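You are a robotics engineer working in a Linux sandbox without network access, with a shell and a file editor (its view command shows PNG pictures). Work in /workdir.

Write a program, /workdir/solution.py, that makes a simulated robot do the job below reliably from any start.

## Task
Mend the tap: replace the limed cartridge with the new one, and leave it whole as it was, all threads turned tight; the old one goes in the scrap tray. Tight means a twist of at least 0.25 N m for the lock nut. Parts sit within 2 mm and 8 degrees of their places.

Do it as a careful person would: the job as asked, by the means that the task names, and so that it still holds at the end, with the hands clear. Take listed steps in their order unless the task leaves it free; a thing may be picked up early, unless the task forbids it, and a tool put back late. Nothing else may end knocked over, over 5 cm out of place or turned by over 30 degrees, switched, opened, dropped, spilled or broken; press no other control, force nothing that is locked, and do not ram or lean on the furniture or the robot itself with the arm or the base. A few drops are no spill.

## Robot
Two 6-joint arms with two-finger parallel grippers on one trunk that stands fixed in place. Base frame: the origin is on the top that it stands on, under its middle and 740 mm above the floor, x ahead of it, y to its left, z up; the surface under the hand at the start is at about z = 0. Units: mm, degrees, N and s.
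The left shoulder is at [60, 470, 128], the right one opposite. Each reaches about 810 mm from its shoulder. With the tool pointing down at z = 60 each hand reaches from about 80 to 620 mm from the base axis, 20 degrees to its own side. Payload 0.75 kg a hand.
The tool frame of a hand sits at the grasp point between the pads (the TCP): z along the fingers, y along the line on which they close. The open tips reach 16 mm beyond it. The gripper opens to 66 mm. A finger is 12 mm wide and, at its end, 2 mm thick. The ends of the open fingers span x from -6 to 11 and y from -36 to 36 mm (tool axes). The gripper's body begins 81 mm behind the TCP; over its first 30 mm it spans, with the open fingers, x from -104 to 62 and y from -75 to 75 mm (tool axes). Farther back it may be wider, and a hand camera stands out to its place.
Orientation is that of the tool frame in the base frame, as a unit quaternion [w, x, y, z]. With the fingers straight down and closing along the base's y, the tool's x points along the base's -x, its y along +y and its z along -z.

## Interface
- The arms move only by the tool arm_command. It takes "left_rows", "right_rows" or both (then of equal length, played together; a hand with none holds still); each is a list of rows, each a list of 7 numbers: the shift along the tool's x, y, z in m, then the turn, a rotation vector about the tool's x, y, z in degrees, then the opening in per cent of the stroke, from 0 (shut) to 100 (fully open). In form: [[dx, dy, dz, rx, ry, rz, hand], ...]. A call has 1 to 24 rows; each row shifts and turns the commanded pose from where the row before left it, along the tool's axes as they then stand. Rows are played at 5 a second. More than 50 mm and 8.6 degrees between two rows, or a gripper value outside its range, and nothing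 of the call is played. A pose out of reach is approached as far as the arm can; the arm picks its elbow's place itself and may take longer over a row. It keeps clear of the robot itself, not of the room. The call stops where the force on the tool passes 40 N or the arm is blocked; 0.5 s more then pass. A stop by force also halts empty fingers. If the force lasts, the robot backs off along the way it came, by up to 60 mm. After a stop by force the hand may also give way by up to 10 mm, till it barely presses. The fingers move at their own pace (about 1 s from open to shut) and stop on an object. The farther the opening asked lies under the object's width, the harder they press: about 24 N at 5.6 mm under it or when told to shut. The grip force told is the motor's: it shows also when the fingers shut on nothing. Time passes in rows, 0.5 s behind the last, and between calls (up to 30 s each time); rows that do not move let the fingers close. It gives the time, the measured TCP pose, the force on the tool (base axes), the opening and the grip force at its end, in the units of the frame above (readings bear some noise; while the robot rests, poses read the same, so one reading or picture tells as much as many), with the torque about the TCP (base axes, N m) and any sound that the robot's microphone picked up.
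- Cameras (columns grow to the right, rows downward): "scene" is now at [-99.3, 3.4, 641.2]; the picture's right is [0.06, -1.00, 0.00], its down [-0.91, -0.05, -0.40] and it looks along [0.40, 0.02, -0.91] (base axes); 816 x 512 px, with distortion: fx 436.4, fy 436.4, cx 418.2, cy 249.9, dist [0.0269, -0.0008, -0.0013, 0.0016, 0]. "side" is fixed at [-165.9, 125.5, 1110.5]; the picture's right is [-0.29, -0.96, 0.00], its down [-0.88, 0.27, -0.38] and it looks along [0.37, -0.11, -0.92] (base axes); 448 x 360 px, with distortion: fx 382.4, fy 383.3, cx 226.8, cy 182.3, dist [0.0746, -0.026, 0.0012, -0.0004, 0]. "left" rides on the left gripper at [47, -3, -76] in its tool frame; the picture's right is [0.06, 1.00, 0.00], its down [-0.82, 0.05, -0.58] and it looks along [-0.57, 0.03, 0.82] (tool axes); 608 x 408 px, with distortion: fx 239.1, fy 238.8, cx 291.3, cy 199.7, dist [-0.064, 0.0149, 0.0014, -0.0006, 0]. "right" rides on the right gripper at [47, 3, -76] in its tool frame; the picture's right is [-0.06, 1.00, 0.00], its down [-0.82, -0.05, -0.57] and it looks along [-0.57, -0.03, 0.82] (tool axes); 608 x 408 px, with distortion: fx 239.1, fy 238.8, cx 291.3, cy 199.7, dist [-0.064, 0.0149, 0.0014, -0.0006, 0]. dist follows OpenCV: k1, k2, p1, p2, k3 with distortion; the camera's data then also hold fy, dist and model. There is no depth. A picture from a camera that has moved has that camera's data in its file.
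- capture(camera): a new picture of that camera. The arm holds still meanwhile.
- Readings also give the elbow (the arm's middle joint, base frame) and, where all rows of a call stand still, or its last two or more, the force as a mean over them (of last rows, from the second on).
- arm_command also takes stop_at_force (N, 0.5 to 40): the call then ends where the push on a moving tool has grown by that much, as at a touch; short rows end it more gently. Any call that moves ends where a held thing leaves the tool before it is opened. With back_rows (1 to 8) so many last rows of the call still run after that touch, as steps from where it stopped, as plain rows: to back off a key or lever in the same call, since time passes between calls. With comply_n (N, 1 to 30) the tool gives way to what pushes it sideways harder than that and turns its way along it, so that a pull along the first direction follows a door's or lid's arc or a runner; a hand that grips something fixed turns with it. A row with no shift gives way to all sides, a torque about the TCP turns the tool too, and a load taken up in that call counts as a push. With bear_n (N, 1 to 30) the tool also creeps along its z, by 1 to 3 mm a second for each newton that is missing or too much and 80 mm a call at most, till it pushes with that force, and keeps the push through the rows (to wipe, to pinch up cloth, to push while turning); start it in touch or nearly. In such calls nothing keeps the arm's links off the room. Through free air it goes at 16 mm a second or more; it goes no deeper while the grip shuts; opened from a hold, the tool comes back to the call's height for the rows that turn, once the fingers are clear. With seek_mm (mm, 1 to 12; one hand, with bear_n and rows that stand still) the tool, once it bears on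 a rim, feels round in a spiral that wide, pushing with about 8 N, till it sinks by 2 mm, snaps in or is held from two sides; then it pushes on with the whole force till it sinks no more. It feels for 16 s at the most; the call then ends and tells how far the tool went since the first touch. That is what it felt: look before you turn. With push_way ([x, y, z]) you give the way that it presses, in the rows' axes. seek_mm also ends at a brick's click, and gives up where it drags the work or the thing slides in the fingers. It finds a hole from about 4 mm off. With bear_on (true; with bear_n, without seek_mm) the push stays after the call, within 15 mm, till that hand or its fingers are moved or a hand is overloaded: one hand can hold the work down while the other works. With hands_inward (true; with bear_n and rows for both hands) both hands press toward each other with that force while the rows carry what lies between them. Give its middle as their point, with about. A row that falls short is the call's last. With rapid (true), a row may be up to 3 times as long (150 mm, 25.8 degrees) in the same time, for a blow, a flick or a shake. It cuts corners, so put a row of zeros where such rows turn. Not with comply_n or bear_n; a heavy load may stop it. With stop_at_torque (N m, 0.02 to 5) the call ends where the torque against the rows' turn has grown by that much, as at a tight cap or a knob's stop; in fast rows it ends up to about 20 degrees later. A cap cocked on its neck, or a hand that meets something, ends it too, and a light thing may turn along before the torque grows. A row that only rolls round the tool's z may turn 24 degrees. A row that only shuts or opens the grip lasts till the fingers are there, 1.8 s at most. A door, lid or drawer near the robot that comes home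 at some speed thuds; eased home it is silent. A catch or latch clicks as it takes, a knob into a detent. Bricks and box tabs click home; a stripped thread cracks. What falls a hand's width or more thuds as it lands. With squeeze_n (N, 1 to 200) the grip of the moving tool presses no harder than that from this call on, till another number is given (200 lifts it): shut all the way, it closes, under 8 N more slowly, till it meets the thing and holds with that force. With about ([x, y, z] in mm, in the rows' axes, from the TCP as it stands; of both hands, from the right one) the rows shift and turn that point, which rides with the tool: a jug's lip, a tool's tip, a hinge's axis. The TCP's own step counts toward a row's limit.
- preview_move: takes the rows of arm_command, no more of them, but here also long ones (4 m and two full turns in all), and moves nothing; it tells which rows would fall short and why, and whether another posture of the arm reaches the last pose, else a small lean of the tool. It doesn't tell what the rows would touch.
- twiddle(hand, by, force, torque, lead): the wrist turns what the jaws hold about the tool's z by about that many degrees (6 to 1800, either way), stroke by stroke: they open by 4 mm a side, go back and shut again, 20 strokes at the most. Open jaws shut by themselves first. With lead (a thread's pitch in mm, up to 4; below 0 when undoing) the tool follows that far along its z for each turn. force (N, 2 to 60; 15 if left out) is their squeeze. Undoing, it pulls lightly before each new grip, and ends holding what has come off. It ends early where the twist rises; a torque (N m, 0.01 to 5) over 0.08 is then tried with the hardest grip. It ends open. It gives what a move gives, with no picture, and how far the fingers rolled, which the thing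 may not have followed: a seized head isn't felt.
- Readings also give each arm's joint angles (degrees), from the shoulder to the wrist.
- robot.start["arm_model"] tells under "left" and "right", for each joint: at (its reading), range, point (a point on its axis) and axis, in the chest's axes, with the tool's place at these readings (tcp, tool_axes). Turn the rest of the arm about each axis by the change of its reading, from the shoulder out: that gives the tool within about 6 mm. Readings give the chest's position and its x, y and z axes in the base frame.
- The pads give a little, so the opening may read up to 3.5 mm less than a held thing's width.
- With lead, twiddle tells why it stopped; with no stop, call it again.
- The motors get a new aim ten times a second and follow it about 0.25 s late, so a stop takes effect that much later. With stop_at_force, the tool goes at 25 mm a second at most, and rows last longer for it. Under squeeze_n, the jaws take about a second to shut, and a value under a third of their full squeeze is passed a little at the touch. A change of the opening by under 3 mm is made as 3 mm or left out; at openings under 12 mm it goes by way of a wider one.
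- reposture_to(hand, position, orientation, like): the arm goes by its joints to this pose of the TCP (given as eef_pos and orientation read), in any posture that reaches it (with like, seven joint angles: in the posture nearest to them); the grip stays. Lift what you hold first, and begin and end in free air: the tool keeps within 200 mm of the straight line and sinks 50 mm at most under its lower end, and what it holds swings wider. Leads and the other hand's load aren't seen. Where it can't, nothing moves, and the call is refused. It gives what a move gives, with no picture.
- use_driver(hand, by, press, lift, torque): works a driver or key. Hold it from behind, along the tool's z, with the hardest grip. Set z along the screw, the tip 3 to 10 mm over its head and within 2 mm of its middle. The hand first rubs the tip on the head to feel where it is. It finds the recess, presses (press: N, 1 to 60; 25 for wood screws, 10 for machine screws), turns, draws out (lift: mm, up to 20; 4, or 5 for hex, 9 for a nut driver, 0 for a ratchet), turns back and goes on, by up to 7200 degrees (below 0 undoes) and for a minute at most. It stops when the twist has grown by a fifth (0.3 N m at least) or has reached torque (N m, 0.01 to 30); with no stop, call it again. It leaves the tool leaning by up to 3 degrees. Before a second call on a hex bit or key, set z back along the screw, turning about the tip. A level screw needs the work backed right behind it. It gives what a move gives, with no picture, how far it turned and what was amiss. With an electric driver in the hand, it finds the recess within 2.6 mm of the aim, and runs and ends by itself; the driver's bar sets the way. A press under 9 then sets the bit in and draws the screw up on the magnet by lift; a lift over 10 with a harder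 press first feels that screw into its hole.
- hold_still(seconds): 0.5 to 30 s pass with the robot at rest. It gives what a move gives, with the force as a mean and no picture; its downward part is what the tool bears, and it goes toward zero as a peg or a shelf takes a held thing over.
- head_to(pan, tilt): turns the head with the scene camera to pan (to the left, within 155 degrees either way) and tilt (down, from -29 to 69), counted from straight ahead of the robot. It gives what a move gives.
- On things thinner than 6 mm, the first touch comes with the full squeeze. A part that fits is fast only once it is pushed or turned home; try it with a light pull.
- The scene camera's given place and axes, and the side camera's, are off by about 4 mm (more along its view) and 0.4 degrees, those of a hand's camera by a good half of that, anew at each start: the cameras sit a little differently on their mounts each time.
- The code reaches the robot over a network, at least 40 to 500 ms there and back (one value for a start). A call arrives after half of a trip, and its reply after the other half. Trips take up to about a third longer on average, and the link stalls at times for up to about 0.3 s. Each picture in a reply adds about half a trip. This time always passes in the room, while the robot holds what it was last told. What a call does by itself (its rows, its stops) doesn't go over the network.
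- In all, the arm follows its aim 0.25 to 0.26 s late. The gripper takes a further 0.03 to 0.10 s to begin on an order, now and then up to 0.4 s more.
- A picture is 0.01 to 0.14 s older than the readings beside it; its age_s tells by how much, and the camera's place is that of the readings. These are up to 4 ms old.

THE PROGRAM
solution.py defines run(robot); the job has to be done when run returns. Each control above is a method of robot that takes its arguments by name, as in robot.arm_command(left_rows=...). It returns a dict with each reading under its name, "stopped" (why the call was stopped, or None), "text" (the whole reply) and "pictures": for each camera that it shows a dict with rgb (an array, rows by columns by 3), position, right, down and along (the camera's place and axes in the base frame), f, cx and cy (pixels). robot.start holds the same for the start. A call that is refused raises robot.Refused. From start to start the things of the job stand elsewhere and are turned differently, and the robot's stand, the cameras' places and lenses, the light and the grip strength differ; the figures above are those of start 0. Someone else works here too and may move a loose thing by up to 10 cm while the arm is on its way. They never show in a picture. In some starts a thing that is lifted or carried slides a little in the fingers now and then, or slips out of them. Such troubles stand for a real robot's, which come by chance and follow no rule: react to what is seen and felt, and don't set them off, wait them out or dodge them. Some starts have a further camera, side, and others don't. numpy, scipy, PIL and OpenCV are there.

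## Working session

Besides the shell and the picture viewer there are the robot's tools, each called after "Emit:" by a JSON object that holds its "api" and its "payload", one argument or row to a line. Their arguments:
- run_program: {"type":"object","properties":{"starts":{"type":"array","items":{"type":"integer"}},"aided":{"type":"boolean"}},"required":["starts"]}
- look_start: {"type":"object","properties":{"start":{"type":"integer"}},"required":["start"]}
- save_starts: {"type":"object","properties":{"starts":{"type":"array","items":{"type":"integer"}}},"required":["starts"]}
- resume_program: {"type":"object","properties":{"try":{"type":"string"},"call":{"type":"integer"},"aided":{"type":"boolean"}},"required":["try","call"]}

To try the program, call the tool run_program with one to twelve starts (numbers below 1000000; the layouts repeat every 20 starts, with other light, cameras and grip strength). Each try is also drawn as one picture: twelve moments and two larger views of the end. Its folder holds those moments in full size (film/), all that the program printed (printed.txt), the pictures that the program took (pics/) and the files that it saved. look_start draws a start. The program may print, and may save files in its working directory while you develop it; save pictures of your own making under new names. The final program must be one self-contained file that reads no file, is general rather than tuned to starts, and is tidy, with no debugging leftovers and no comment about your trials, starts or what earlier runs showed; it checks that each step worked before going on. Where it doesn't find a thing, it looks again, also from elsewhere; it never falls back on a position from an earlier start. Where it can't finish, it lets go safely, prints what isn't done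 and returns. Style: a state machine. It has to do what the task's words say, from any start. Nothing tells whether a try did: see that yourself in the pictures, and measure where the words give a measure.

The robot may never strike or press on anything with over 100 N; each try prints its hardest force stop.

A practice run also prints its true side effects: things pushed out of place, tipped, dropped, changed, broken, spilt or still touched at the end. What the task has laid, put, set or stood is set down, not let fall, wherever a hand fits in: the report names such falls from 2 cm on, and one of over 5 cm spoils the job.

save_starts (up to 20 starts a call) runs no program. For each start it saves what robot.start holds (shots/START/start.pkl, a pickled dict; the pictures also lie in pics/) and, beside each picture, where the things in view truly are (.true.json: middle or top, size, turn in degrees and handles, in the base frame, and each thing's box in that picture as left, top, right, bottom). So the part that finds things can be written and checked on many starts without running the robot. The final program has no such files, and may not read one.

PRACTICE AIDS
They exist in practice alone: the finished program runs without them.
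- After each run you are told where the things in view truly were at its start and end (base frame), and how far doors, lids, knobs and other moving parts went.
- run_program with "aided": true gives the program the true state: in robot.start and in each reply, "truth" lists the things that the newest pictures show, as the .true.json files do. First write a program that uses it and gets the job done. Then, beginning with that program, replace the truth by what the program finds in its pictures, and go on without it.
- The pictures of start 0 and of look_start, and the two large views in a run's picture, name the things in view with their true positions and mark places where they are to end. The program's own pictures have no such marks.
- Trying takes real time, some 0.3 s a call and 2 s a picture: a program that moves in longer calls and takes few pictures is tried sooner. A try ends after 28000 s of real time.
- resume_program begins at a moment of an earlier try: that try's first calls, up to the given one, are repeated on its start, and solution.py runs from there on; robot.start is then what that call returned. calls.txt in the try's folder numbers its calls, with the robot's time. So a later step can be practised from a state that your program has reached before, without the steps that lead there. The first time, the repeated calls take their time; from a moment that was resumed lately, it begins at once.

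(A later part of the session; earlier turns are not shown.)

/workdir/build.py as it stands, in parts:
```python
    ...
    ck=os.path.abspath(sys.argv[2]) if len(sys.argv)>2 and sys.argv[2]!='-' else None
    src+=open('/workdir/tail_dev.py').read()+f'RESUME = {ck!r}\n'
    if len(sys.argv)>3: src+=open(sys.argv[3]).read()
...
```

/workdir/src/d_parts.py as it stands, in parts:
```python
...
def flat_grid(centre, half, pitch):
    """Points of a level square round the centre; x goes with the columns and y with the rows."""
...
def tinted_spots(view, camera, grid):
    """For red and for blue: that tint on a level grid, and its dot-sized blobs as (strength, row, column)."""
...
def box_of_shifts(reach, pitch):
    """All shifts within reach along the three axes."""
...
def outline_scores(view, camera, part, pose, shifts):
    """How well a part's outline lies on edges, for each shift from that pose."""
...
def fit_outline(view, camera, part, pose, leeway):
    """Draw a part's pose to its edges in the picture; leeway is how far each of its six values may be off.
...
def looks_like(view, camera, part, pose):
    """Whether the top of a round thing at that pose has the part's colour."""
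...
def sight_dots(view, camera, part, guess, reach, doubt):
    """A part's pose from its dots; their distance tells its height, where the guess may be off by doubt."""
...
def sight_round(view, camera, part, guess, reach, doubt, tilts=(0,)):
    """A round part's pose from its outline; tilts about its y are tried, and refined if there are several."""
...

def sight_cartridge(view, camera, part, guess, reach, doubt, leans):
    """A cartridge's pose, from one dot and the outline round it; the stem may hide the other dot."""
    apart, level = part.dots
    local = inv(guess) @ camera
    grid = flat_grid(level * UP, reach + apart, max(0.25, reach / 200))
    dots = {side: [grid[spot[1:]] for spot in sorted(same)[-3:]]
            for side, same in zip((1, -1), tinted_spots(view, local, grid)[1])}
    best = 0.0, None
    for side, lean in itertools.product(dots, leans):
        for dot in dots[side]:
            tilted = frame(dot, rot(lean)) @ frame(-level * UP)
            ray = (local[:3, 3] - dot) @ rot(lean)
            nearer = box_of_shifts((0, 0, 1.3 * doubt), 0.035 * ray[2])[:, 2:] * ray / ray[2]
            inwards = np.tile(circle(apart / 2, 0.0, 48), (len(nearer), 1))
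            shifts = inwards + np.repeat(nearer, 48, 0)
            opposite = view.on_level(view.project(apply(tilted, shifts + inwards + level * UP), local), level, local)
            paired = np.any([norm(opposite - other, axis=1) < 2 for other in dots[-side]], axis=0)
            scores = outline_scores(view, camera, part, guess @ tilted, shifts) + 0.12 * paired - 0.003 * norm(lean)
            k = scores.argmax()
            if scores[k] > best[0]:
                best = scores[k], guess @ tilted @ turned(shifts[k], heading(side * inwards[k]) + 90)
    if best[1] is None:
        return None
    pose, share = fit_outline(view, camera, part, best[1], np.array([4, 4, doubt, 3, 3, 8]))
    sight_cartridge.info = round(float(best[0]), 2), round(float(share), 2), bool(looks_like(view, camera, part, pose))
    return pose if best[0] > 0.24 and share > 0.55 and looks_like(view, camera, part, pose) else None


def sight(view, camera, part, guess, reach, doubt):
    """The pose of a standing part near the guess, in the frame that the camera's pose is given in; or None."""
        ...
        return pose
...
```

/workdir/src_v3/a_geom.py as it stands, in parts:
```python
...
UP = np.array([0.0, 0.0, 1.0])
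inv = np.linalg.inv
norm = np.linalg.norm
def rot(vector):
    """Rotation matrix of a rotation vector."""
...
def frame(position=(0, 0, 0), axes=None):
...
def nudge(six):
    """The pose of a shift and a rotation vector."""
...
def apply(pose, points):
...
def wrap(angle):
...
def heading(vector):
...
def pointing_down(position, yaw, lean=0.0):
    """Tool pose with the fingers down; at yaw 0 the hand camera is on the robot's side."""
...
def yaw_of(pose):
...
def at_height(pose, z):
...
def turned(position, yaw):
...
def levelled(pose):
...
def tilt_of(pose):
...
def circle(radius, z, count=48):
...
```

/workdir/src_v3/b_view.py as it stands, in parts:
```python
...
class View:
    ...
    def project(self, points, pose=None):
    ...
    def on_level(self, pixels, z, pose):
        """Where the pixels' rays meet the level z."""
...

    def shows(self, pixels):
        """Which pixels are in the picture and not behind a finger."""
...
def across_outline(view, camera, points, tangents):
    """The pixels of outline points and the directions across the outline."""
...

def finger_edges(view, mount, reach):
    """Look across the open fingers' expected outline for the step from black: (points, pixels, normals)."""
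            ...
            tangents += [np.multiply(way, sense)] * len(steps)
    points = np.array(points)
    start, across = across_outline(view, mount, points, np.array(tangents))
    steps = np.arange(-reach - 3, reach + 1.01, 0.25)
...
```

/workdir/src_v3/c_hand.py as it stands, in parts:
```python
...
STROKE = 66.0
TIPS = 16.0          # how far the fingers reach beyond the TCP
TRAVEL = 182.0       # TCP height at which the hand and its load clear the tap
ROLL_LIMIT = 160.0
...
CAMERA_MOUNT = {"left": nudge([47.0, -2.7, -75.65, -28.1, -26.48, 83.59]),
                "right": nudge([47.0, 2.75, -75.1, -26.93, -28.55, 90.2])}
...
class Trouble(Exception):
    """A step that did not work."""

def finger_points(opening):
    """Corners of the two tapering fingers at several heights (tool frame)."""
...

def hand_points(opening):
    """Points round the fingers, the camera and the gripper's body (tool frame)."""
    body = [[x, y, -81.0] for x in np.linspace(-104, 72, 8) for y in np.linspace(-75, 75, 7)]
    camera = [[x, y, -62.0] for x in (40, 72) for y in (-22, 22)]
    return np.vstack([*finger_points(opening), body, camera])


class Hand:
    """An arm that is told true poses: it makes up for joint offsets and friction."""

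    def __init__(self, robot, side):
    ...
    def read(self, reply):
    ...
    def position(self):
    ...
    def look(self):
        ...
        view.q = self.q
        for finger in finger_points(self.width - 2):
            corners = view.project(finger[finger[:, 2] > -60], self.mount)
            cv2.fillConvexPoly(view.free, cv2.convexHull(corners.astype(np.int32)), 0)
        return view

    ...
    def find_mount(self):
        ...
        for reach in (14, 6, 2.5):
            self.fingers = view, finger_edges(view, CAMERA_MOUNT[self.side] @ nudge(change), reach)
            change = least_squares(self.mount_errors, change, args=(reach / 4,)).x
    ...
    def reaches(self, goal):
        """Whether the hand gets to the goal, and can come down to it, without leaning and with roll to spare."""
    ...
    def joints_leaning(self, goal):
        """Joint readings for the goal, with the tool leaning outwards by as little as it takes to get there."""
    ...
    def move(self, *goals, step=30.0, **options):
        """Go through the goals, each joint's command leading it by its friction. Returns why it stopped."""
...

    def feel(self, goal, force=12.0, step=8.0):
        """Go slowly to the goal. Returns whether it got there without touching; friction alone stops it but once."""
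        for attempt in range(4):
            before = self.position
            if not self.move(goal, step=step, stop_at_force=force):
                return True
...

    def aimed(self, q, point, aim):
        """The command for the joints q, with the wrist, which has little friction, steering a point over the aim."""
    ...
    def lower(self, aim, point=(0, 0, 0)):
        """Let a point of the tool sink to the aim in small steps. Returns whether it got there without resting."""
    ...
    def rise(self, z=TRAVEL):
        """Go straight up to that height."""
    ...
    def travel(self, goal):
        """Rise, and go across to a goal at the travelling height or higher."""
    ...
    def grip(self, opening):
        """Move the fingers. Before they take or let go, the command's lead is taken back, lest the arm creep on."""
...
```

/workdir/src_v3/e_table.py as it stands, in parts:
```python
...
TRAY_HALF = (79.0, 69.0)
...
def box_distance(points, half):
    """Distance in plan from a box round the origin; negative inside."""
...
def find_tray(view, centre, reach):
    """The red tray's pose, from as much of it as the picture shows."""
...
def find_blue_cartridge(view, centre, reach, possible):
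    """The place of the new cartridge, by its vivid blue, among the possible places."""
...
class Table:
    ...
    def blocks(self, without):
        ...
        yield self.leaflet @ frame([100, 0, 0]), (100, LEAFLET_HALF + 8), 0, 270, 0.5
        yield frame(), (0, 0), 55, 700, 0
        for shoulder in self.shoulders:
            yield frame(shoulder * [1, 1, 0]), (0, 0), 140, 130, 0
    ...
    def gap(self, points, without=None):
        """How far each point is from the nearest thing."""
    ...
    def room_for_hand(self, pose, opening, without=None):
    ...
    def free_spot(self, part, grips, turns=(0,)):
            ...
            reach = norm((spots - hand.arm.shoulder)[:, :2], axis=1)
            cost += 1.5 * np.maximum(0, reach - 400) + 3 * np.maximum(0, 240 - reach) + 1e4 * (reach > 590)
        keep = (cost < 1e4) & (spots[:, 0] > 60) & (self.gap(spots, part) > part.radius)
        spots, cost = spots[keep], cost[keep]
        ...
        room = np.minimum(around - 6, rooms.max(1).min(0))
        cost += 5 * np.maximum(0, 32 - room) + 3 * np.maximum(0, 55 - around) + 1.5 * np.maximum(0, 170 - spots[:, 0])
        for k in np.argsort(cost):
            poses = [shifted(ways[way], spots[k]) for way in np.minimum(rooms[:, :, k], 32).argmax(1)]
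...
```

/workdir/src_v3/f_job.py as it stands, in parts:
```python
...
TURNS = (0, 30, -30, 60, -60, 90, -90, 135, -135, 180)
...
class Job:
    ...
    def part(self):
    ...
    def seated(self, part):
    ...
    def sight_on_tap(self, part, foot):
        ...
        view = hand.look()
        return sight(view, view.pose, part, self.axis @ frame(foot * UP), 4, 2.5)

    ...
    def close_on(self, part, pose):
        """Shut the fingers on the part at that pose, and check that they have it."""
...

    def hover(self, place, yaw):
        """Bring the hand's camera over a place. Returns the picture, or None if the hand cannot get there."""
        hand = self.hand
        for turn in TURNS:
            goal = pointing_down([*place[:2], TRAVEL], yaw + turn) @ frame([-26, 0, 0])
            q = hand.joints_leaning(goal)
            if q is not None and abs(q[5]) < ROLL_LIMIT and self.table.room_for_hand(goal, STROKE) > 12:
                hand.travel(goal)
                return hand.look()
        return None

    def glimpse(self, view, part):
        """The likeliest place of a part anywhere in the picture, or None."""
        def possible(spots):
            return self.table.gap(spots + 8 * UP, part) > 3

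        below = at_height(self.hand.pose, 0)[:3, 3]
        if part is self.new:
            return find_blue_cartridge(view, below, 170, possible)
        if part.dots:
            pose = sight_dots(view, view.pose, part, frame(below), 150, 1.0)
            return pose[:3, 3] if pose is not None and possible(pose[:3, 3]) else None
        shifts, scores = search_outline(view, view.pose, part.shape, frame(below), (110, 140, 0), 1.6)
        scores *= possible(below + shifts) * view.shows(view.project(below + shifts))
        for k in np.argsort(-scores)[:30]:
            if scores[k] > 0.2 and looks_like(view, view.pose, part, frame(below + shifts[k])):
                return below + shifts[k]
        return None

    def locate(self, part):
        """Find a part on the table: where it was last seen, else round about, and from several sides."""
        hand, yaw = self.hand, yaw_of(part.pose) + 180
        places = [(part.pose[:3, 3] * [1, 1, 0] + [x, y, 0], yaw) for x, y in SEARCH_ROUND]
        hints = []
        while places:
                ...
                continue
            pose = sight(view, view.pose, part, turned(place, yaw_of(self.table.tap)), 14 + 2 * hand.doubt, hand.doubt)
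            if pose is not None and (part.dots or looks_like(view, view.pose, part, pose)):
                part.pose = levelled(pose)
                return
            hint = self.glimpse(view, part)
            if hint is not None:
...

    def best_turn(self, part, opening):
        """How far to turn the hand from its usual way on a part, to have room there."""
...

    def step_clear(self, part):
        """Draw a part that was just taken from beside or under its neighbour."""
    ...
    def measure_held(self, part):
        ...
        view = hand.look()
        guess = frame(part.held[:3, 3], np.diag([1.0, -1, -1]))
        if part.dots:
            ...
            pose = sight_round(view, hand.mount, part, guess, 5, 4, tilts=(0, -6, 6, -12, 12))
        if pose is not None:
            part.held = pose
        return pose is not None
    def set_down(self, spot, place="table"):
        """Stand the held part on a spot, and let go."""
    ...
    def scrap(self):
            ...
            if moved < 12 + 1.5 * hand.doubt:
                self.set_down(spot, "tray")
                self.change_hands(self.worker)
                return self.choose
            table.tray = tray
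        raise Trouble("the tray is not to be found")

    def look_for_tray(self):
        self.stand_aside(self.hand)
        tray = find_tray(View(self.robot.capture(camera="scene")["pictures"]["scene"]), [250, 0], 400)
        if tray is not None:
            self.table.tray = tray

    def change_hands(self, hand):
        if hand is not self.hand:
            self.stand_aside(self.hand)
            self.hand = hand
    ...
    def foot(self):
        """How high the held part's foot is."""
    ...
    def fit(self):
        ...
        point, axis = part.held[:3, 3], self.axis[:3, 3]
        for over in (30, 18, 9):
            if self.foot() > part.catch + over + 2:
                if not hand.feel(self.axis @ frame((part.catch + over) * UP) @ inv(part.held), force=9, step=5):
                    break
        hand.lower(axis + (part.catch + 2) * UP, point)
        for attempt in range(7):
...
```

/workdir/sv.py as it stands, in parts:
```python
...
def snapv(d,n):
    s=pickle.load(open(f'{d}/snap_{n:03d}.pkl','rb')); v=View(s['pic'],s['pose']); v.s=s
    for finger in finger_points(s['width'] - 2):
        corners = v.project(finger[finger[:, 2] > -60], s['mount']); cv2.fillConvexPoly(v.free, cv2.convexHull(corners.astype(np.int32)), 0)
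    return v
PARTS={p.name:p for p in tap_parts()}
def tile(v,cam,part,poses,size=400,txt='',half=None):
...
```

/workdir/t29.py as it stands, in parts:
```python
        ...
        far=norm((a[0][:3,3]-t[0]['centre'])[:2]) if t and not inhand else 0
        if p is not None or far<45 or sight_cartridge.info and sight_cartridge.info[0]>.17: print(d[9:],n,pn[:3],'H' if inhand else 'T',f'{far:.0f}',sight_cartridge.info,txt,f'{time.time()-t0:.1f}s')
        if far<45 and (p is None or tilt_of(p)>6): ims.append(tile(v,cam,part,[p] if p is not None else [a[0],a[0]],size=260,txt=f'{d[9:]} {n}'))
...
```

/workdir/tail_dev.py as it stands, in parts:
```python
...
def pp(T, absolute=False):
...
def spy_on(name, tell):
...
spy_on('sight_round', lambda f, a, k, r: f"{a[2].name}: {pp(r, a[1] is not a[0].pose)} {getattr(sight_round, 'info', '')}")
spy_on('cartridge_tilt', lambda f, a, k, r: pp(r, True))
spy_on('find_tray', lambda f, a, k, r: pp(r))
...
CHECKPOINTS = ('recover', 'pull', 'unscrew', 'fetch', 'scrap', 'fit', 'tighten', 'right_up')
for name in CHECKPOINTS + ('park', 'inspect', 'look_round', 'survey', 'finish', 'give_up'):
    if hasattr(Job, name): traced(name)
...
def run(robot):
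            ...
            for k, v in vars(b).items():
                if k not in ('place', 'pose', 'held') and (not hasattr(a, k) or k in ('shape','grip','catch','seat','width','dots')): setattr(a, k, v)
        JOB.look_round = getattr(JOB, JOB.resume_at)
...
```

View /workdir/v/m.png

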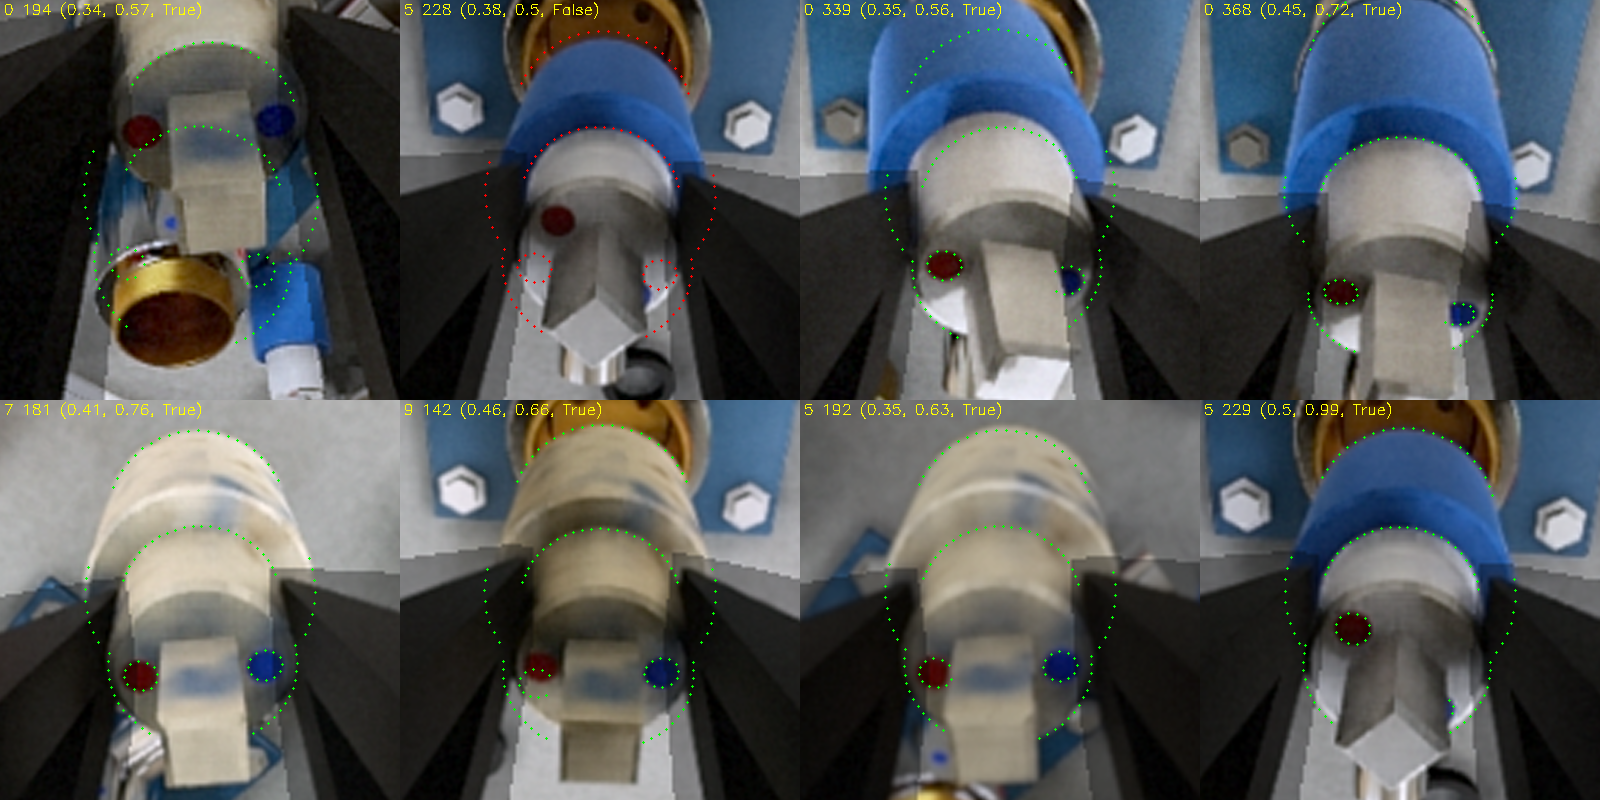

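```bash
cd /workdir && python3 - <<'E'
p='src/d_parts.py'; s=open(p).read()
def rep(a,b,cnt=1):
    global s
    assert s.count(a)>=1,a
    s=s.replace(a,b,cnt)
a=s.index('def sight_cartridge'); b=s.index('def sight(view')
s=s[:a]+'''def cartridge_guesses(view, camera, part, reach, doubt, leans):
    """Scored poses of a cartridge near the frame's origin, each from one dot and the outline round it."""
    apart, level = part.dots
    grid = flat_grid(level * UP, reach + apart, max(0.25, reach / 200))
    dots = {side: [(spot[0], grid[spot[1:]]) for spot in sorted(same)[-3:]]
            for side, same in zip((1, -1), tinted_spots(view, camera, grid)[1])}
    for side, lean in itertools.product(dots, leans):
        for strength, dot in dots[side]:
            pose = frame(dot, rot(lean)) @ frame(-level * UP)
            ray = (camera[:3, 3] - dot) @ rot(lean)
            nearer = box_of_shifts((0, 0, 1.3 * doubt), 0.035 * ray[2])[:, 2:] * ray / ray[2]
            inwards = np.tile(circle(apart / 2, 0.0, 48), (len(nearer), 1))
            shifts = inwards + np.repeat(nearer, 48, 0)
            opposite = view.on_level(view.project(apply(pose, shifts + inwards + level * UP), camera), level, camera)
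            paired = np.any([norm(opposite - other, axis=1) < 2 for _, other in dots[-side]], axis=0)
            scores = outline_scores(view, camera, part, pose, shifts) + 0.12 * paired
            k = scores.argmax()
            yield scores[k] + min(0.2, strength), pose @ turned(shifts[k], heading(side * inwards[k]) + 90)


def sight_cartridge(view, camera, part, guess, reach, doubt, leans):
    """A cartridge's pose; it may lean by any of these rotation vectors, and its stem may hide one dot."""
    local, best = inv(guess) @ camera, (0.0, None)
    guesses = sorted(cartridge_guesses(view, local, part, reach, doubt, leans), key=lambda entry: -entry[0])
    for _, pose in guesses[:8]:
        pose, share = fit_outline(view, local, part, pose, np.array([4, 4, doubt, 3, 3, 8]))
        score = outline_scores(view, local, part, pose, np.zeros((1, 3)))[0] + share - 0.004 * tilt_of(pose)
        near = norm(apply(pose, part.grip * UP)[:2]) < 1.4 * reach
        if score > best[0] and near and looks_like(view, local, part, pose):
            best = score, guess @ pose
    sight_cartridge.info = round(float(best[0]), 2),
    return best[1] if best[0] > 0.9 else None


'''+s[b:]
open(p,'w').write(s)

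p='src/b_view.py'; s=open(p).read()
a=s.index('def finger_edges'); b=s.index('    points = np.array(points)\n    start, across = across_outline(view, mount')
s=s[:a]+'''def finger_lines(side, opening):
    """The far and the near edge of a finger as its hand's camera sees it: each one's tip and way (tool frame)."""
    return (np.array([[-1.65, side * opening / 2, 16], [-0.167, 0, -1]]),
            np.array([[8.69, side * (opening / 2 + 0.78), 16], [0.254, 0.241 * side, -1]]))


def finger_edges(view, mount, opening, reach):
    """Look across the fingers' expected outline for the step from black: (points, pixels, normals)."""
    points, tangents = [], []
    for side in (-1, 1):
        far, near = finger_lines(side, opening)
        end = np.array([[0, side * opening / 2, 16.36], [1, 0, 0]])
        for (tip, way), steps, sense in ((far, range(3, 58, 3), -side), (near, range(3, 36, 2), side),
                                         (end, range(6), side)):
            points += [tip + way * step for step in steps]
            tangents += [way * sense] * len(steps)
'''+s[b:]
rep('''    def shows(self, pixels):''','''    def hide_fingers(self, mount, opening):
        for side in (-1, 1):
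            points = [tip + way * up for tip, way in finger_lines(side, opening) for up in range(-1, 80, 10)]
            cv2.fillConvexPoly(self.free, cv2.convexHull(self.project(points, mount).astype(np.int32)), 0)
        self.free = cv2.erode(self.free, np.ones((7, 7)))

    def shows(self, pixels):''')
open(p,'w').write(s)

p='src/c_hand.py'; s=open(p).read()
rep('''        for finger in finger_points(self.width - 2):
            corners = view.project(finger[finger[:, 2] > -60], self.mount)
            cv2.fillConvexPoly(view.free, cv2.convexHull(corners.astype(np.int32)), 0)
''','''        view.hide_fingers(self.mount, self.width)
''')
rep("finger_edges(view, CAMERA_MOUNT[self.side] @ nudge(change), reach)","finger_edges(view, CAMERA_MOUNT[self.side] @ nudge(change), STROKE, reach)")
a=s.index('def finger_points'); b=s.index('class Hand:')
s=s[:a]+'''def hand_points(opening):
    """Points round the two tapering fingers, the camera and the gripper's body (tool frame)."""
    fingers = [[x, side * y, TIPS - up] for side in (-1, 1) for up in range(0, 98, 12)
               for x in (-5 - 0.13 * up, 10 + 0.32 * up) for y in (opening / 2, opening / 2 + 3 + 0.42 * up)]
    body = [[x, y, -81.0] for x in np.linspace(-104, 72, 8) for y in np.linspace(-75, 75, 7)]
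    camera = [[x, y, -62.0] for x in (40, 72) for y in (-22, 22)]
    return np.vstack([fingers, body, camera])


'''+s[b:]
open(p,'w').write(s)
s=open('sv.py').read()
a=s.index("    for finger in finger_points"); b=s.index("    return v\nPARTS")
s=s[:a]+"    v.hide_fingers(s['mount'],s['width'])\n"+s[b:]
open('sv.py','w').write(s)
E
sed -i 's/sight_cartridge.info\[0\]>.17/sight_cartridge.info[0]>.3/' t29.py
python3 t29.py | sed 's/  */ /g' | awk '$3=="lim" || $4=="H" || $5>44'; python3 t30.py >/dev/null
```

```text
start0 148 lim H 0 (1.26,) [ 1.1 0.2 64. ] [-1.2 0.1] y-3.7 0.6s
start0 164 lim T 3 (1.29,) [ 9.2 -12.7 5.8] tilt 0.0/0 yaw 5.8 0.9s
start0 169 lim T 16 (1.33,) [ 5. -10. 5.] tilt 0.0/0 yaw 4.9 1.2s
start0 172 lim T 11 (1.41,) [ 5.6 -9.2 5.1] tilt 0.0/0 yaw 5.7 0.8s
start0 180 lim T 9 (1.17,) [ 9.3 -13.1 3.4] tilt 0.0/0 yaw 5.6 0.9s
start0 185 lim T 16 (1.26,) [ 5.2 -10.1 5.5] tilt 0.0/0 yaw 5.5 1.2s
start0 188 lim T 11 (1.38,) [ 5.4 -9.3 5.9] tilt 0.0/0 yaw 5.2 0.8s
start0 194 lim H 0 (1.18,) [ 3. -3.2 64.1] [-3.8 3.2] y1.1 0.5s
start0 231 new T 95 (0.65,) 0.5s
start0 245 new T 71 (0.67,) 0.5s
start0 260 new T 95 (0.65,) 0.4s
start0 274 new T 70 (0.57,) 0.5s
start0 307 new T 139 (0.52,) 0.5s
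start0 320 new T 100 (0.57,) 0.4s
start0 339 new H 0 (0.88,) 0.5s
start0 368 new H 0 (1.23,) [17.9 -0.2 62.2] [-15.9 0.6] y11.5 0.5s
start0 369 new H 0 (1.23,) [17.9 -0.1 62.3] [-15.9 0.4] y12.6 0.4s
start0 396 new H 0 (1.48,) [ 1.2 0. 62.7] [-1.3 0.3] y0.1 0.6s
start12 152 lim H 0 (1.13,) [ 0.7 0.8 64.9] [-1.1 -0.9] y2.1 0.5s
start12 166 lim T 5 (1.27,) [-0.1 6.2 -4.7] tilt 0.0/0 yaw 3.4 0.9s
start12 169 lim T 6 (1.2,) [-1.3 6. -3.7] tilt 0.0/0 yaw 4.3 1.1s
start12 172 lim T 6 (1.31,) [-2. 6. -3.3] tilt 0.0/0 yaw 3.8 1.1s
start12 179 lim H 0 (1.15,) [-0.1 1.8 66. ] [-0. -2.2] y-0.6 0.5s
start12 216 new H 0 (1.32,) [ 1.6 -0.3 63. ] [-1. 0.5] y1.0 0.5s
start2 151 lim H 0 (1.19,) [ 1.2 0. 63.3] [-2.3 0.1] y0.1 0.6s
start2 165 lim T 1 (1.15,) [-0.9 -0.7 0.8] tilt 0.0/0 yaw 0.9 0.8s
start2 170 lim T 1 (1.09,) [-0.6 -0.4 0.5] tilt 0.0/0 yaw 0.7 1.0s
start2 173 lim T 1 (1.17,) [-0.3 -0.3 0.7] tilt 0.0/0 yaw 0.4 0.7s
start2 181 lim H 0 (1.16,) [-0.1 0.6 61.1] [ 0.2 -0.9] y-0.9 0.4s
start2 217 new H 0 (1.39,) [-0.1 -0. 65.4] [-0.7 0.2] y21.1 0.5s
start2 264 new H 0 (1.36,) [-0.6 0.7 64.7] [ 0.1 -0.7] y7.8 0.5s
start5 150 lim H 0 (1.28,) [-1. -0.7 65.3] [-0.7 0.8] y1.0 0.6s
start5 166 lim T 3 (1.07,) [-1. 1.5 0.3] tilt 0.0/0 yaw 1.3 1.1s
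start5 170 lim T 2 (1.23,) [-1.1 1.8 -1.2] tilt 0.0/0 yaw 2.4 1.0s
start5 178 lim T 2 (1.07,) [-0.5 2. -1.3] tilt 0.0/0 yaw 1.2 1.0s
start5 181 lim T 2 (1.14,) [-1.2 1.8 -0.1] tilt 0.0/0 yaw 2.6 0.9s
start5 185 lim T 2 (1.18,) [-1. 1.4 -1.8] tilt 0.0/0 yaw 2.1 0.8s
start5 192 lim H 0 (1.03,) [ 0.7 1.7 68.3] [-0.9 -2. ] y-1.1 0.6s
start5 228 new H 0 (1.5,) [-2. 0.3 71.2] [-0.3 -0.3] y44.5 0.6s
start5 229 new H 0 (1.51,) [-2.1 0.3 71.4] [-0.4 -0.3] y44.2 0.5s
start5 254 new H 0 (1.38,) [ 1.3 -0.4 62.1] [-0.4 0.5] y0.2 0.5s
start7 153 lim H 0 (1.06,) [ 1.4 0.7 65.8] [-2.3 -0. ] y-1.6 0.5s
start7 168 lim T 2 (1.17,) [ 3.8 -4.5 -0.4] tilt 0.0/0 yaw 2.2 1.0s
start7 172 lim T 6 (1.27,) [ 2.5 -3.9 2.2] tilt 0.0/0 yaw 2.2 1.3s
start7 175 lim T 5 (1.3,) [ 3. -3.1 0.8] tilt 0.0/0 yaw 1.8 0.8s
start7 181 lim H 0 (1.14,) [ 4.2 -1. 62.5] [-1.1 1.1] y-1.1 0.5s
start7 217 new H 0 (1.37,) [ 0.5 0.1 65.8] [-0.8 0.2] y21.7 0.5s
start7 258 new H 0 (1.35,) [ 0.5 1. 65.3] [-0.7 -0.7] y19.7 0.5s
start7 300 new H 0 (1.3,) [ 0.1 1.1 65.9] [-0.3 -0.8] y18.3 0.5s
start9 142 lim H 0 (1.15,) [ 0.1 -0.2 65. ] [-1.9 0.4] y-1.0 0.4s
start9 174 new H 0 (1.31,) [ 0.5 -0. 61.2] [-0.4 0.2] y5.3 0.5s
```

View /workdir/v/m.png

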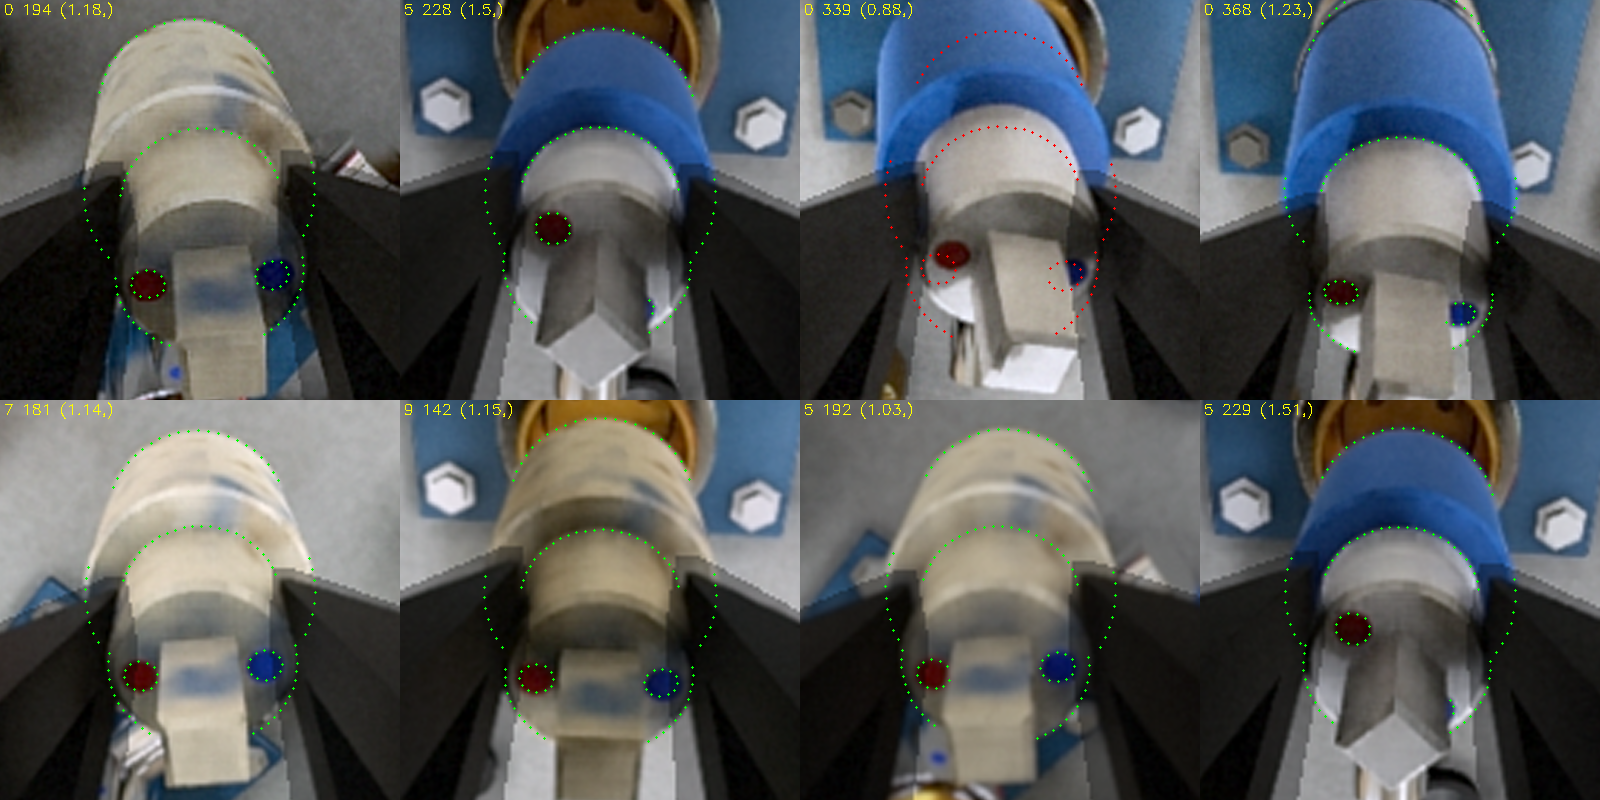

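```bash
cd /workdir && python3 - <<'E'
def rep(a,b,cnt=1):
    global s
    assert s.count(a)>=1,a
    s=s.replace(a,b,cnt)
p='src/d_parts.py'; s=open(p).read()
rep("def cartridge_guesses(view, camera, part, reach, doubt, leans):","def cartridge_guesses(view, camera, part, reach, doubt):")
rep("    for side, lean in itertools.product(dots, leans):\n","    leans = [lean for lean in box_of_shifts((19, 19, 0), 6.2) if norm(lean) < 21]\n    for side, lean in itertools.product(dots, leans):\n")
rep('''def sight_cartridge(view, camera, part, guess, reach, doubt, leans):
    """A cartridge's pose; it may lean by any of these rotation vectors, and its stem may hide one dot."""''','''def sight_cartridge(view, camera, part, guess, reach, doubt):
    """A cartridge's pose. Its foot is narrow, so it may lean, and its stem may hide one of the dots."""''')
rep("cartridge_guesses(view, local, part, reach, doubt, leans)","cartridge_guesses(view, local, part, reach, doubt)")
rep("yield scores[k] + min(0.2, strength), pose","score = scores[k] + min(0.2, strength) - 0.002 * norm(lean)\n            yield score, pose")
a=s.index('def sight(view')
s=s[:a]+'''def stood_up(part, pose):
    """The pose of a part that is turned upright about its grip."""
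    return turned(apply(pose, part.grip * UP) - part.grip * UP, yaw_of(pose))


def sight(view, camera, part, guess, reach, doubt):
    """The pose of a standing part near the guess, in the frame that the camera's pose is given in; or None."""
    method = sight_cartridge if part.cap else sight_dots if part.dots else sight_round
    pose = method(view, camera, part, stood_up(part, guess), reach, doubt)
    return pose if pose is None or tilt_of(pose) > 6 else stood_up(part, pose)
'''
open(p,'w').write(s)

p='src/c_hand.py'; s=open(p).read()
a=s.index('    def feel('); b=s.index('    def aimed(')
s=s[:a]+'''    def feel(self, goal, force=12.0, step=8.0):
        """Go slowly to the goal, and more firmly after each stop, as friction may cause one. Returns whether it got there."""
        return any(not self.move(goal, step=step, stop_at_force=force + more) for more in (0, 3, 7, 12))

'''+s[b:]
open(p,'w').write(s)

p='src/e_table.py'; s=open(p).read()
rep("        yield frame(), (0, 0), 55, 700, 0\n","        yield frame(), (0, 0), 52, 75, 0\n        yield frame(), (0, 0), 34, 700, 0\n")
rep("""            cost += 1.5 * np.maximum(0, reach - 400) + 3 * np.maximum(0, 240 - reach) + 1e4 * (reach > 590)
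""","""            cost += 1.5 * np.maximum(0, reach - 430) + 3 * np.maximum(0, 270 - reach) + 1e4 * (reach > 590)
        before_leaflet = -apply(inv(self.leaflet), spots)[:, 0]
        cost += 2 * np.maximum(0, 220 - norm(spots, axis=1)) + np.maximum(0, 110 - before_leaflet)
""")
rep(" + 1.5 * np.maximum(0, 170 - spots[:, 0])\n"," + np.maximum(0, 150 - spots[:, 0])\n")
open(p,'w').write(s)

p='src/f_job.py'; s=open(p).read()
rep("        return sight(view, view.pose, part, self.axis @ frame(foot * UP), 4, 2.5)","        return sight_dots(view, view.pose, part, self.axis @ frame(foot * UP), 4, 2.5)")
a=s.index('    def hover('); b=s.index('    def locate(')
s=s[:a]+'''    def hover(self, place, yaw):
        """Bring the hand's camera over or beside a place. Returns the picture, or None if there is no way to."""
        hand = self.hand
        ways = itertools.product((-26, 0, 40, 90), TURNS)
        for back, turn in sorted(ways, key=lambda way: 2 * way[0] + abs(way[1])):
            q = hand.joints_leaning(pointing_down([*place[:2], TRAVEL], yaw + turn) @ frame([back, 0, 0]))
            if q is None or abs(q[5]) > ROLL_LIMIT:
                continue
            goal = hand.arm.pose(q + hand.offsets)
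            _, down, ahead = apply(inv(goal @ hand.mount), place)
            if abs(down) < 0.66 * ahead and self.table.room_for_hand(goal, STROKE) > 12:
                hand.travel(goal)
                return hand.look()
        return None

    def glimpse(self, view, part):
        """The likeliest place of a part anywhere in the picture, or None."""
        def possible(spots):
            return self.table.gap(spots + 8 * UP, part) > 3

        below = at_height(self.hand.pose, 0)[:3, 3]
        if part is self.new:
            return find_blue_cartridge(view, below, 170, possible)
        if part.dots:
            pose = sight(view, view.pose, part, frame(below), 150, 1.0)
            return pose[:3, 3] if pose is not None and possible(pose[:3, 3]) else None
        shifts = box_of_shifts((110, 140, 0), 1.6)
        scores = outline_scores(view, view.pose, part, frame(below), shifts) * possible(below + shifts)
        for k in np.argsort(-scores)[:30]:
            if scores[k] > 0.2 and looks_like(view, view.pose, part, frame(below + shifts[k])):
                return below + shifts[k]
        return None

'''+s[b:]
rep("""            pose = sight(view, view.pose, part, turned(place, yaw_of(self.table.tap)), 14 + 2 * hand.doubt, hand.doubt)
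""","""            reach = 14 + 2 * hand.doubt + 20 * bool(part.cap)
            pose = sight(view, view.pose, part, turned(place, yaw_of(self.table.tap)), reach, hand.doubt)
""")
rep("""                part.pose = levelled(pose)
                return
""","""                part.pose = pose
                return
""")
a=s.index('    def best_turn('); b=s.index('    def step_clear(')
s=s[:a]+'''    def best_grasp(self, part, opening):
        """The usual grasp on a part, or one that is turned or leans as far as it takes to have room and reach."""
        options = []
        for turn, lean in itertools.product(range(-170, 181, 10), (0, 12, -12, 24, -24)):
            grasp = part.grasp(turn, lean)
            room = self.table.room_for_hand(part.pose @ grasp, opening, part)
            regrasp = lean != 0 or (bool(part.dots) and abs(turn) > 20)
            options.append((abs(turn) / 10 + abs(lean) / 2 + 10 * regrasp + 6 * max(0, 9 - room), grasp))
        for _, grasp in sorted(options, key=lambda option: option[0]):
            if self.hand.reaches(part.pose @ grasp):
                return grasp
        raise Trouble(f"the {part.name} is out of reach")

    def look_again(self, part, reach):
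        """From close above, see that a part is still where it was, and better its pose."""
        view = self.hand.look()
        pose = sight(view, view.pose, part, part.pose, reach, 2 + self.hand.doubt)
        if pose is None or abs(wrap(yaw_of(pose) - yaw_of(part.pose))) > 25:
            raise Trouble(f"the {part.name} is no longer where it was")
        part.pose = pose

    def fetch(self):
        """Find a part on the table and pick it up."""
        hand, part = self.hand, self.part
        hand.grip(STROKE)
        self.locate(part)
        opening = min(STROKE, part.width + 18)
        grasp = self.best_grasp(part, opening)

        def over(lift):
            return part.pose @ frame(lift * UP) @ grasp

        def come_down(lift):
            if not hand.feel(over(lift), step=min(lift, 15)):
                raise Trouble(f"something is in the way to the {part.name}")

        high = max(part.height + TIPS + 22 - part.grip, 45)
        hand.travel(at_height(over(high), TRAVEL))
        come_down(high)
        self.look_again(part, 8 + hand.doubt)
        hand.grip(opening)
        come_down(part.height + TIPS + 4 - part.grip)
        self.look_again(part, 3 + hand.doubt / 2)
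        come_down(7)
        goal = over(0)[:3, 3]
        hand.lower(goal - 12 * UP * (part.height < TIPS))
        if hand.position[2] > goal[2] + 2 + hand.doubt:
            raise Trouble(f"the fingers ran into the {part.name}")
        self.close_on(part, part.pose)
        hand.load, part.place = part, "hand"
        self.step_clear(part)
        hand.rise()
        return self.choose

'''+s[b:]
a=s.index("        guess = frame(part.held[:3, 3], np.diag([1.0, -1, -1]))"); b=s.index("        if pose is not None:\n            part.held = pose")
s=s[:a]+'''        lean = math.degrees(math.atan2(-part.held[0, 2], -part.held[2, 2]))
        guess = frame(part.held[:3, 3], rot([0, lean, 0]) @ np.diag([1.0, -1, -1]))
        if part.shape is None:
            pose = sight_dots(view, hand.mount, part, guess, 10, 5)
        elif part.cap:
            pose = sight_cartridge(view, hand.mount, part, guess, 10, 6)
        else:
            pose = sight_round(view, hand.mount, part, guess, 5, 4, tilts=(0, -6, 6, -12, 12))
'''+s[b:]
rep("""                self.set_down(spot, "tray")
                self.change_hands(self.worker)
                return self.choose
            table.tray = tray
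        raise Trouble("the tray is not to be found")
""","""                self.set_down(spot, "tray")
                return self.check_tray
            table.tray = tray
        raise Trouble("the tray is not to be found")

    def check_tray(self):
        \"\"\"See that the tray is still round the place where the limed cartridge was stood.\"\"\"
        place = self.old.pose[:3, 3]
        tray = find_tray(self.hand.look(), place, 130)
        if tray is not None and box_distance(apply(inv(tray), place), TRAY_HALF) > -20:
            self.table.tray, self.old.place = tray, "table"
            raise Trouble("the limed cartridge is not in the tray")
        self.change_hands(self.worker)
        return self.choose
""")
rep("""        for over in (30, 18, 9):
            if self.foot() > part.catch + over + 2:
                if not hand.feel(self.axis @ frame((part.catch + over) * UP) @ inv(part.held), force=9, step=5):
                    break
""","""        hand.travel(at_height(self.seated(part) @ inv(part.held), TRAVEL))
        for over in (25, 9):
            if self.foot() > part.catch + over + 2:
                hand.feel(self.axis @ frame((part.catch + over) * UP) @ inv(part.held), step=5)
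""")
open(p,'w').write(s)
s=open('tail_dev.py').read()
rep("spy_on('cartridge_tilt', lambda f, a, k, r: pp(r, True))","spy_on('sight_cartridge', lambda f, a, k, r: f\"{a[2].name}: {pp(r, a[1] is not a[0].pose)} {getattr(sight_cartridge, 'info', '')}\")")
rep("('park', 'inspect',","('park', 'check_tray', 'inspect',")
rep("k in ('shape','grip',","k in ('shape','cap','grip',")
open('tail_dev.py','w').write(s)
E
sed -i 's/p=sight_cartridge(v,cam,part,a\[0\],10,6,.*/p=sight_cartridge(v,cam,part,a[0],10,6)/' t29.py
python3 t29.py | sed 's/  */ /g' | awk '$3=="lim" || $4=="H" || $5>44' | cut -c1-90; cat t13.py | head -50
```

```text
start0 148 lim H 0 (1.26,) [ 1.1 0.2 64. ] [-1.2 0.1] y-3.7 1.2s
start0 164 lim T 3 (1.29,) [ 9.3 -12.7 5.7] tilt 0.0/0 yaw 5.8 1.1s
start0 169 lim T 16 (1.33,) [ 5. -10. 5.1] tilt 0.0/0 yaw 5.2 1.6s
start0 172 lim T 11 (1.4,) [ 5.6 -9.2 5. ] tilt 0.0/0 yaw 5.7 1.1s
start0 180 lim T 9 (1.18,) [ 9.2 -13.1 3.4] tilt 0.0/0 yaw 5.5 1.1s
start0 185 lim T 16 (1.29,) [ 5.5 -9.8 4.6] tilt 0.0/0 yaw 5.6 1.6s
start0 188 lim T 11 (1.37,) [ 5.4 -9.4 6.1] tilt 0.0/0 yaw 5.5 1.1s
start0 194 lim H 0 (1.16,) [ 3. -3.2 64.1] [-3.8 3.1] y0.8 1.2s
start0 231 new T 95 (0.57,) 0.4s
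start0 235 new T 123 (0.6,) 0.6s
start0 245 new T 71 (0.79,) 0.5s
start0 274 new T 70 (0.65,) 0.5s
start0 293 new T 123 (0.69,) 0.6s
start0 307 new T 139 (0.69,) 0.5s
start0 320 new T 100 (0.59,) 0.4s
start0 339 new H 0 (1.45,) [12.3 -6.2 63.1] [-9. 7.2] y10.0 1.2s
start0 368 new H 0 (1.24,) [18. -0.2 62.4] [-16.1 0.5] y13.3 1.1s
start0 369 new H 0 (1.17,) [16.2 -0.8 62.5] [-13.8 1.3] y6.5 0.9s
start0 396 new H 0 (1.48,) [ 1.2 0. 62.7] [-1.3 0.3] y0.1 1.3s
start12 152 lim H 0 (1.13,) [ 0.7 0.8 64.9] [-1.1 -0.9] y2.1 1.1s
start12 166 lim T 5 (1.28,) [-0.3 6.2 -4.3] tilt 0.0/0 yaw 3.5 1.2s
start12 169 lim T 6 (1.21,) [-1.3 6. -3.7] tilt 0.0/0 yaw 4.1 1.5s
start12 172 lim T 6 (1.31,) [-1.9 6. -3.3] tilt 0.0/0 yaw 3.9 1.6s
start12 179 lim H 0 (1.15,) [-0.1 1.8 66. ] [-0. -2.2] y-0.6 1.2s
start12 216 new H 0 (1.32,) [ 1.6 -0.3 63. ] [-1. 0.5] y1.0 1.0s
start2 151 lim H 0 (1.19,) [ 1.2 0. 63.3] [-2.3 0.1] y0.1 1.2s
start2 165 lim T 1 (1.14,) [-0.9 -0.7 1. ] tilt 0.0/0 yaw 1.0 0.9s
start2 170 lim T 1 (1.09,) [-0.5 -0.4 0.9] tilt 0.0/0 yaw 0.2 1.2s
start2 173 lim T 1 (1.17,) [-0.4 -0.3 0.7] tilt 0.0/0 yaw 0.4 1.0s
start2 181 lim H 0 (1.16,) [-0.1 0.6 61.1] [ 0.2 -0.9] y-0.9 1.0s
start2 217 new H 0 (1.39,) [-0.1 -0. 65.4] [-0.7 0.2] y21.1 1.1s
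start2 264 new H 0 (1.36,) [-0.6 0.7 64.7] [ 0.1 -0.7] y7.8 1.1s
start5 150 lim H 0 (1.28,) [-1. -0.7 65.3] [-0.7 0.8] y1.0 1.3s
start5 166 lim T 3 (1.08,) [-0.9 1.6 -0.1] tilt 0.0/0 yaw 1.1 1.4s
start5 170 lim T 2 (1.24,) [-1.1 1.9 -1.5] tilt 0.0/0 yaw 2.5 1.2s
start5 178 lim T 2 (1.08,) [-0.4 2.2 -1.7] tilt 0.0/0 yaw 3.6 1.2s
start5 181 lim T 2 (1.13,) [-1.2 1.8 -0.2] tilt 0.0/0 yaw 3.0 1.1s
start5 185 lim T 2 (1.16,) [-1. 1.4 -1.7] tilt 0.0/0 yaw 2.4 1.4s
start5 192 lim H 0 (1.03,) [ 0.7 1.7 68.3] [-0.9 -2. ] y-1.1 1.3s
start5 228 new H 0 (1.5,) [-2. 0.3 71.2] [-0.3 -0.3] y44.5 1.3s
start5 229 new H 0 (1.51,) [-2.1 0.3 71.4] [-0.4 -0.3] y44.2 1.1s
start5 254 new H 0 (1.38,) [ 1.3 -0.4 62.1] [-0.4 0.5] y0.2 1.1s
start7 153 lim H 0 (1.11,) [18.2 1.6 56.7] [-13.5 -1.7] y-3.0 1.4s
start7 168 lim T 2 (1.17,) [ 3.8 -4.5 -0.4] tilt 0.0/0 yaw 2.2 1.3s
start7 172 lim T 6 (1.27,) [ 2.5 -3.9 2.3] tilt 0.0/0 yaw 2.3 1.8s
start7 175 lim T 5 (1.3,) [ 3. -3.1 0.9] tilt 0.0/0 yaw 1.6 1.0s
start7 181 lim H 0 (1.14,) [ 4.2 -1. 62.5] [-1.1 1.1] y-1.1 1.3s
start7 217 new H 0 (1.37,) [ 0.5 0.1 65.8] [-0.8 0.2] y21.7 1.3s
start7 258 new H 0 (1.35,) [ 0.5 1. 65.3] [-0.7 -0.7] y19.7 1.2s
start7 300 new H 0 (1.3,) [ 0.1 1.1 65.9] [-0.3 -0.8] y18.3 1.2s
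start9 142 lim H 0 (1.15,) [ 0.1 -0.2 65. ] [-1.9 0.4] y-1.0 0.9s
start9 174 new H 0 (1.31,) [ 0.5 -0. 61.2] [-0.4 0.2] y5.3 0.9s
from dev import *
import time
class R:
    Refused=KeyError
ims=[]
for s in range(20):
    r=R(); r.start=pickle.load(open(f'shots/{s}/start.pkl','rb')); j=Job(r); t0=time.time()
    j.look_round(); j.axis=j.table.tap; h=j.worker; T=j.table
    h.q=h.joints_for(T.tap@pointing_down([0,0,182],180))
    import json
    for f in glob.glob(f'shots/{s}/pics/*.true.json'):
        for t in json.load(open(f))['things']:
            if t['name']=='cartridge': j.new.pose=turned(j.new.pose[:3,3],t['yaw']+90)
    out=[]
    for p in j.parts[:4]:
        p.place='hand'; p.pose=T.free_spot(p,[(h,p.grasp())]); p.place='table'; out.append((p.pose[:2,3]-T.tap[:2,3]).round())
    j.old.place='hand'; j.old.held=inv(j.old.grasp()); L=j.landing()
    if L is None:
        j.old.pose=T.free_spot(j.old,[(h,j.old.grasp()),(j.helper,j.old.grasp())],TURNS); j.hand=j.helper; L2=j.landing(); j.hand=h; out.append(('relay',j.old.pose[:2,3].round(),round(yaw_of(j.old.pose)),round(yaw_of(L2))))
    turn=j.best_turn(j.new,41); room=T.room_for_hand(j.new.pose@j.new.grasp(turn),41,j.new)
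    print(s,*out,'turn',turn,round(room),[ (round(yaw_of(j.wrist_at(a,100))),round(h.joints_for(j.wrist_at(a,100))[5])) for a in (150,-150)] if s<2 else '',round(time.time()-t0,1))
    x,y=np.meshgrid(np.arange(620,-60,-2.5),np.arange(620,-380,-2.5),indexing='ij')
    px=j.scene.project(np.stack([x,y,0*x],-1)).astype(np.float32)
    im=cv2.remap(np.clip(j.scene.rgb,0,255).astype(np.uint8),px,None,cv2.INTER_LINEAR)[:,:,::-1].copy(); cv2.putText(im,str(s),(3,14),0,.5,(0,255,255),1); ims.append(im)
    for p in j.parts:
        if p.pose is not None:
            for q in apply(p.pose,p.footprint()): cv2.circle(im,(int((620-q[1])/2.5),int((620-q[0])/2.5)),1,(0,255,255) if p is j.old else (0,255,0),-1)
print(h.arm.axes[5])
cv2.imwrite('v/m.png',np.vstack([np.hstack(ims[i:i+5]) for i in range(0,20,5)]))
```

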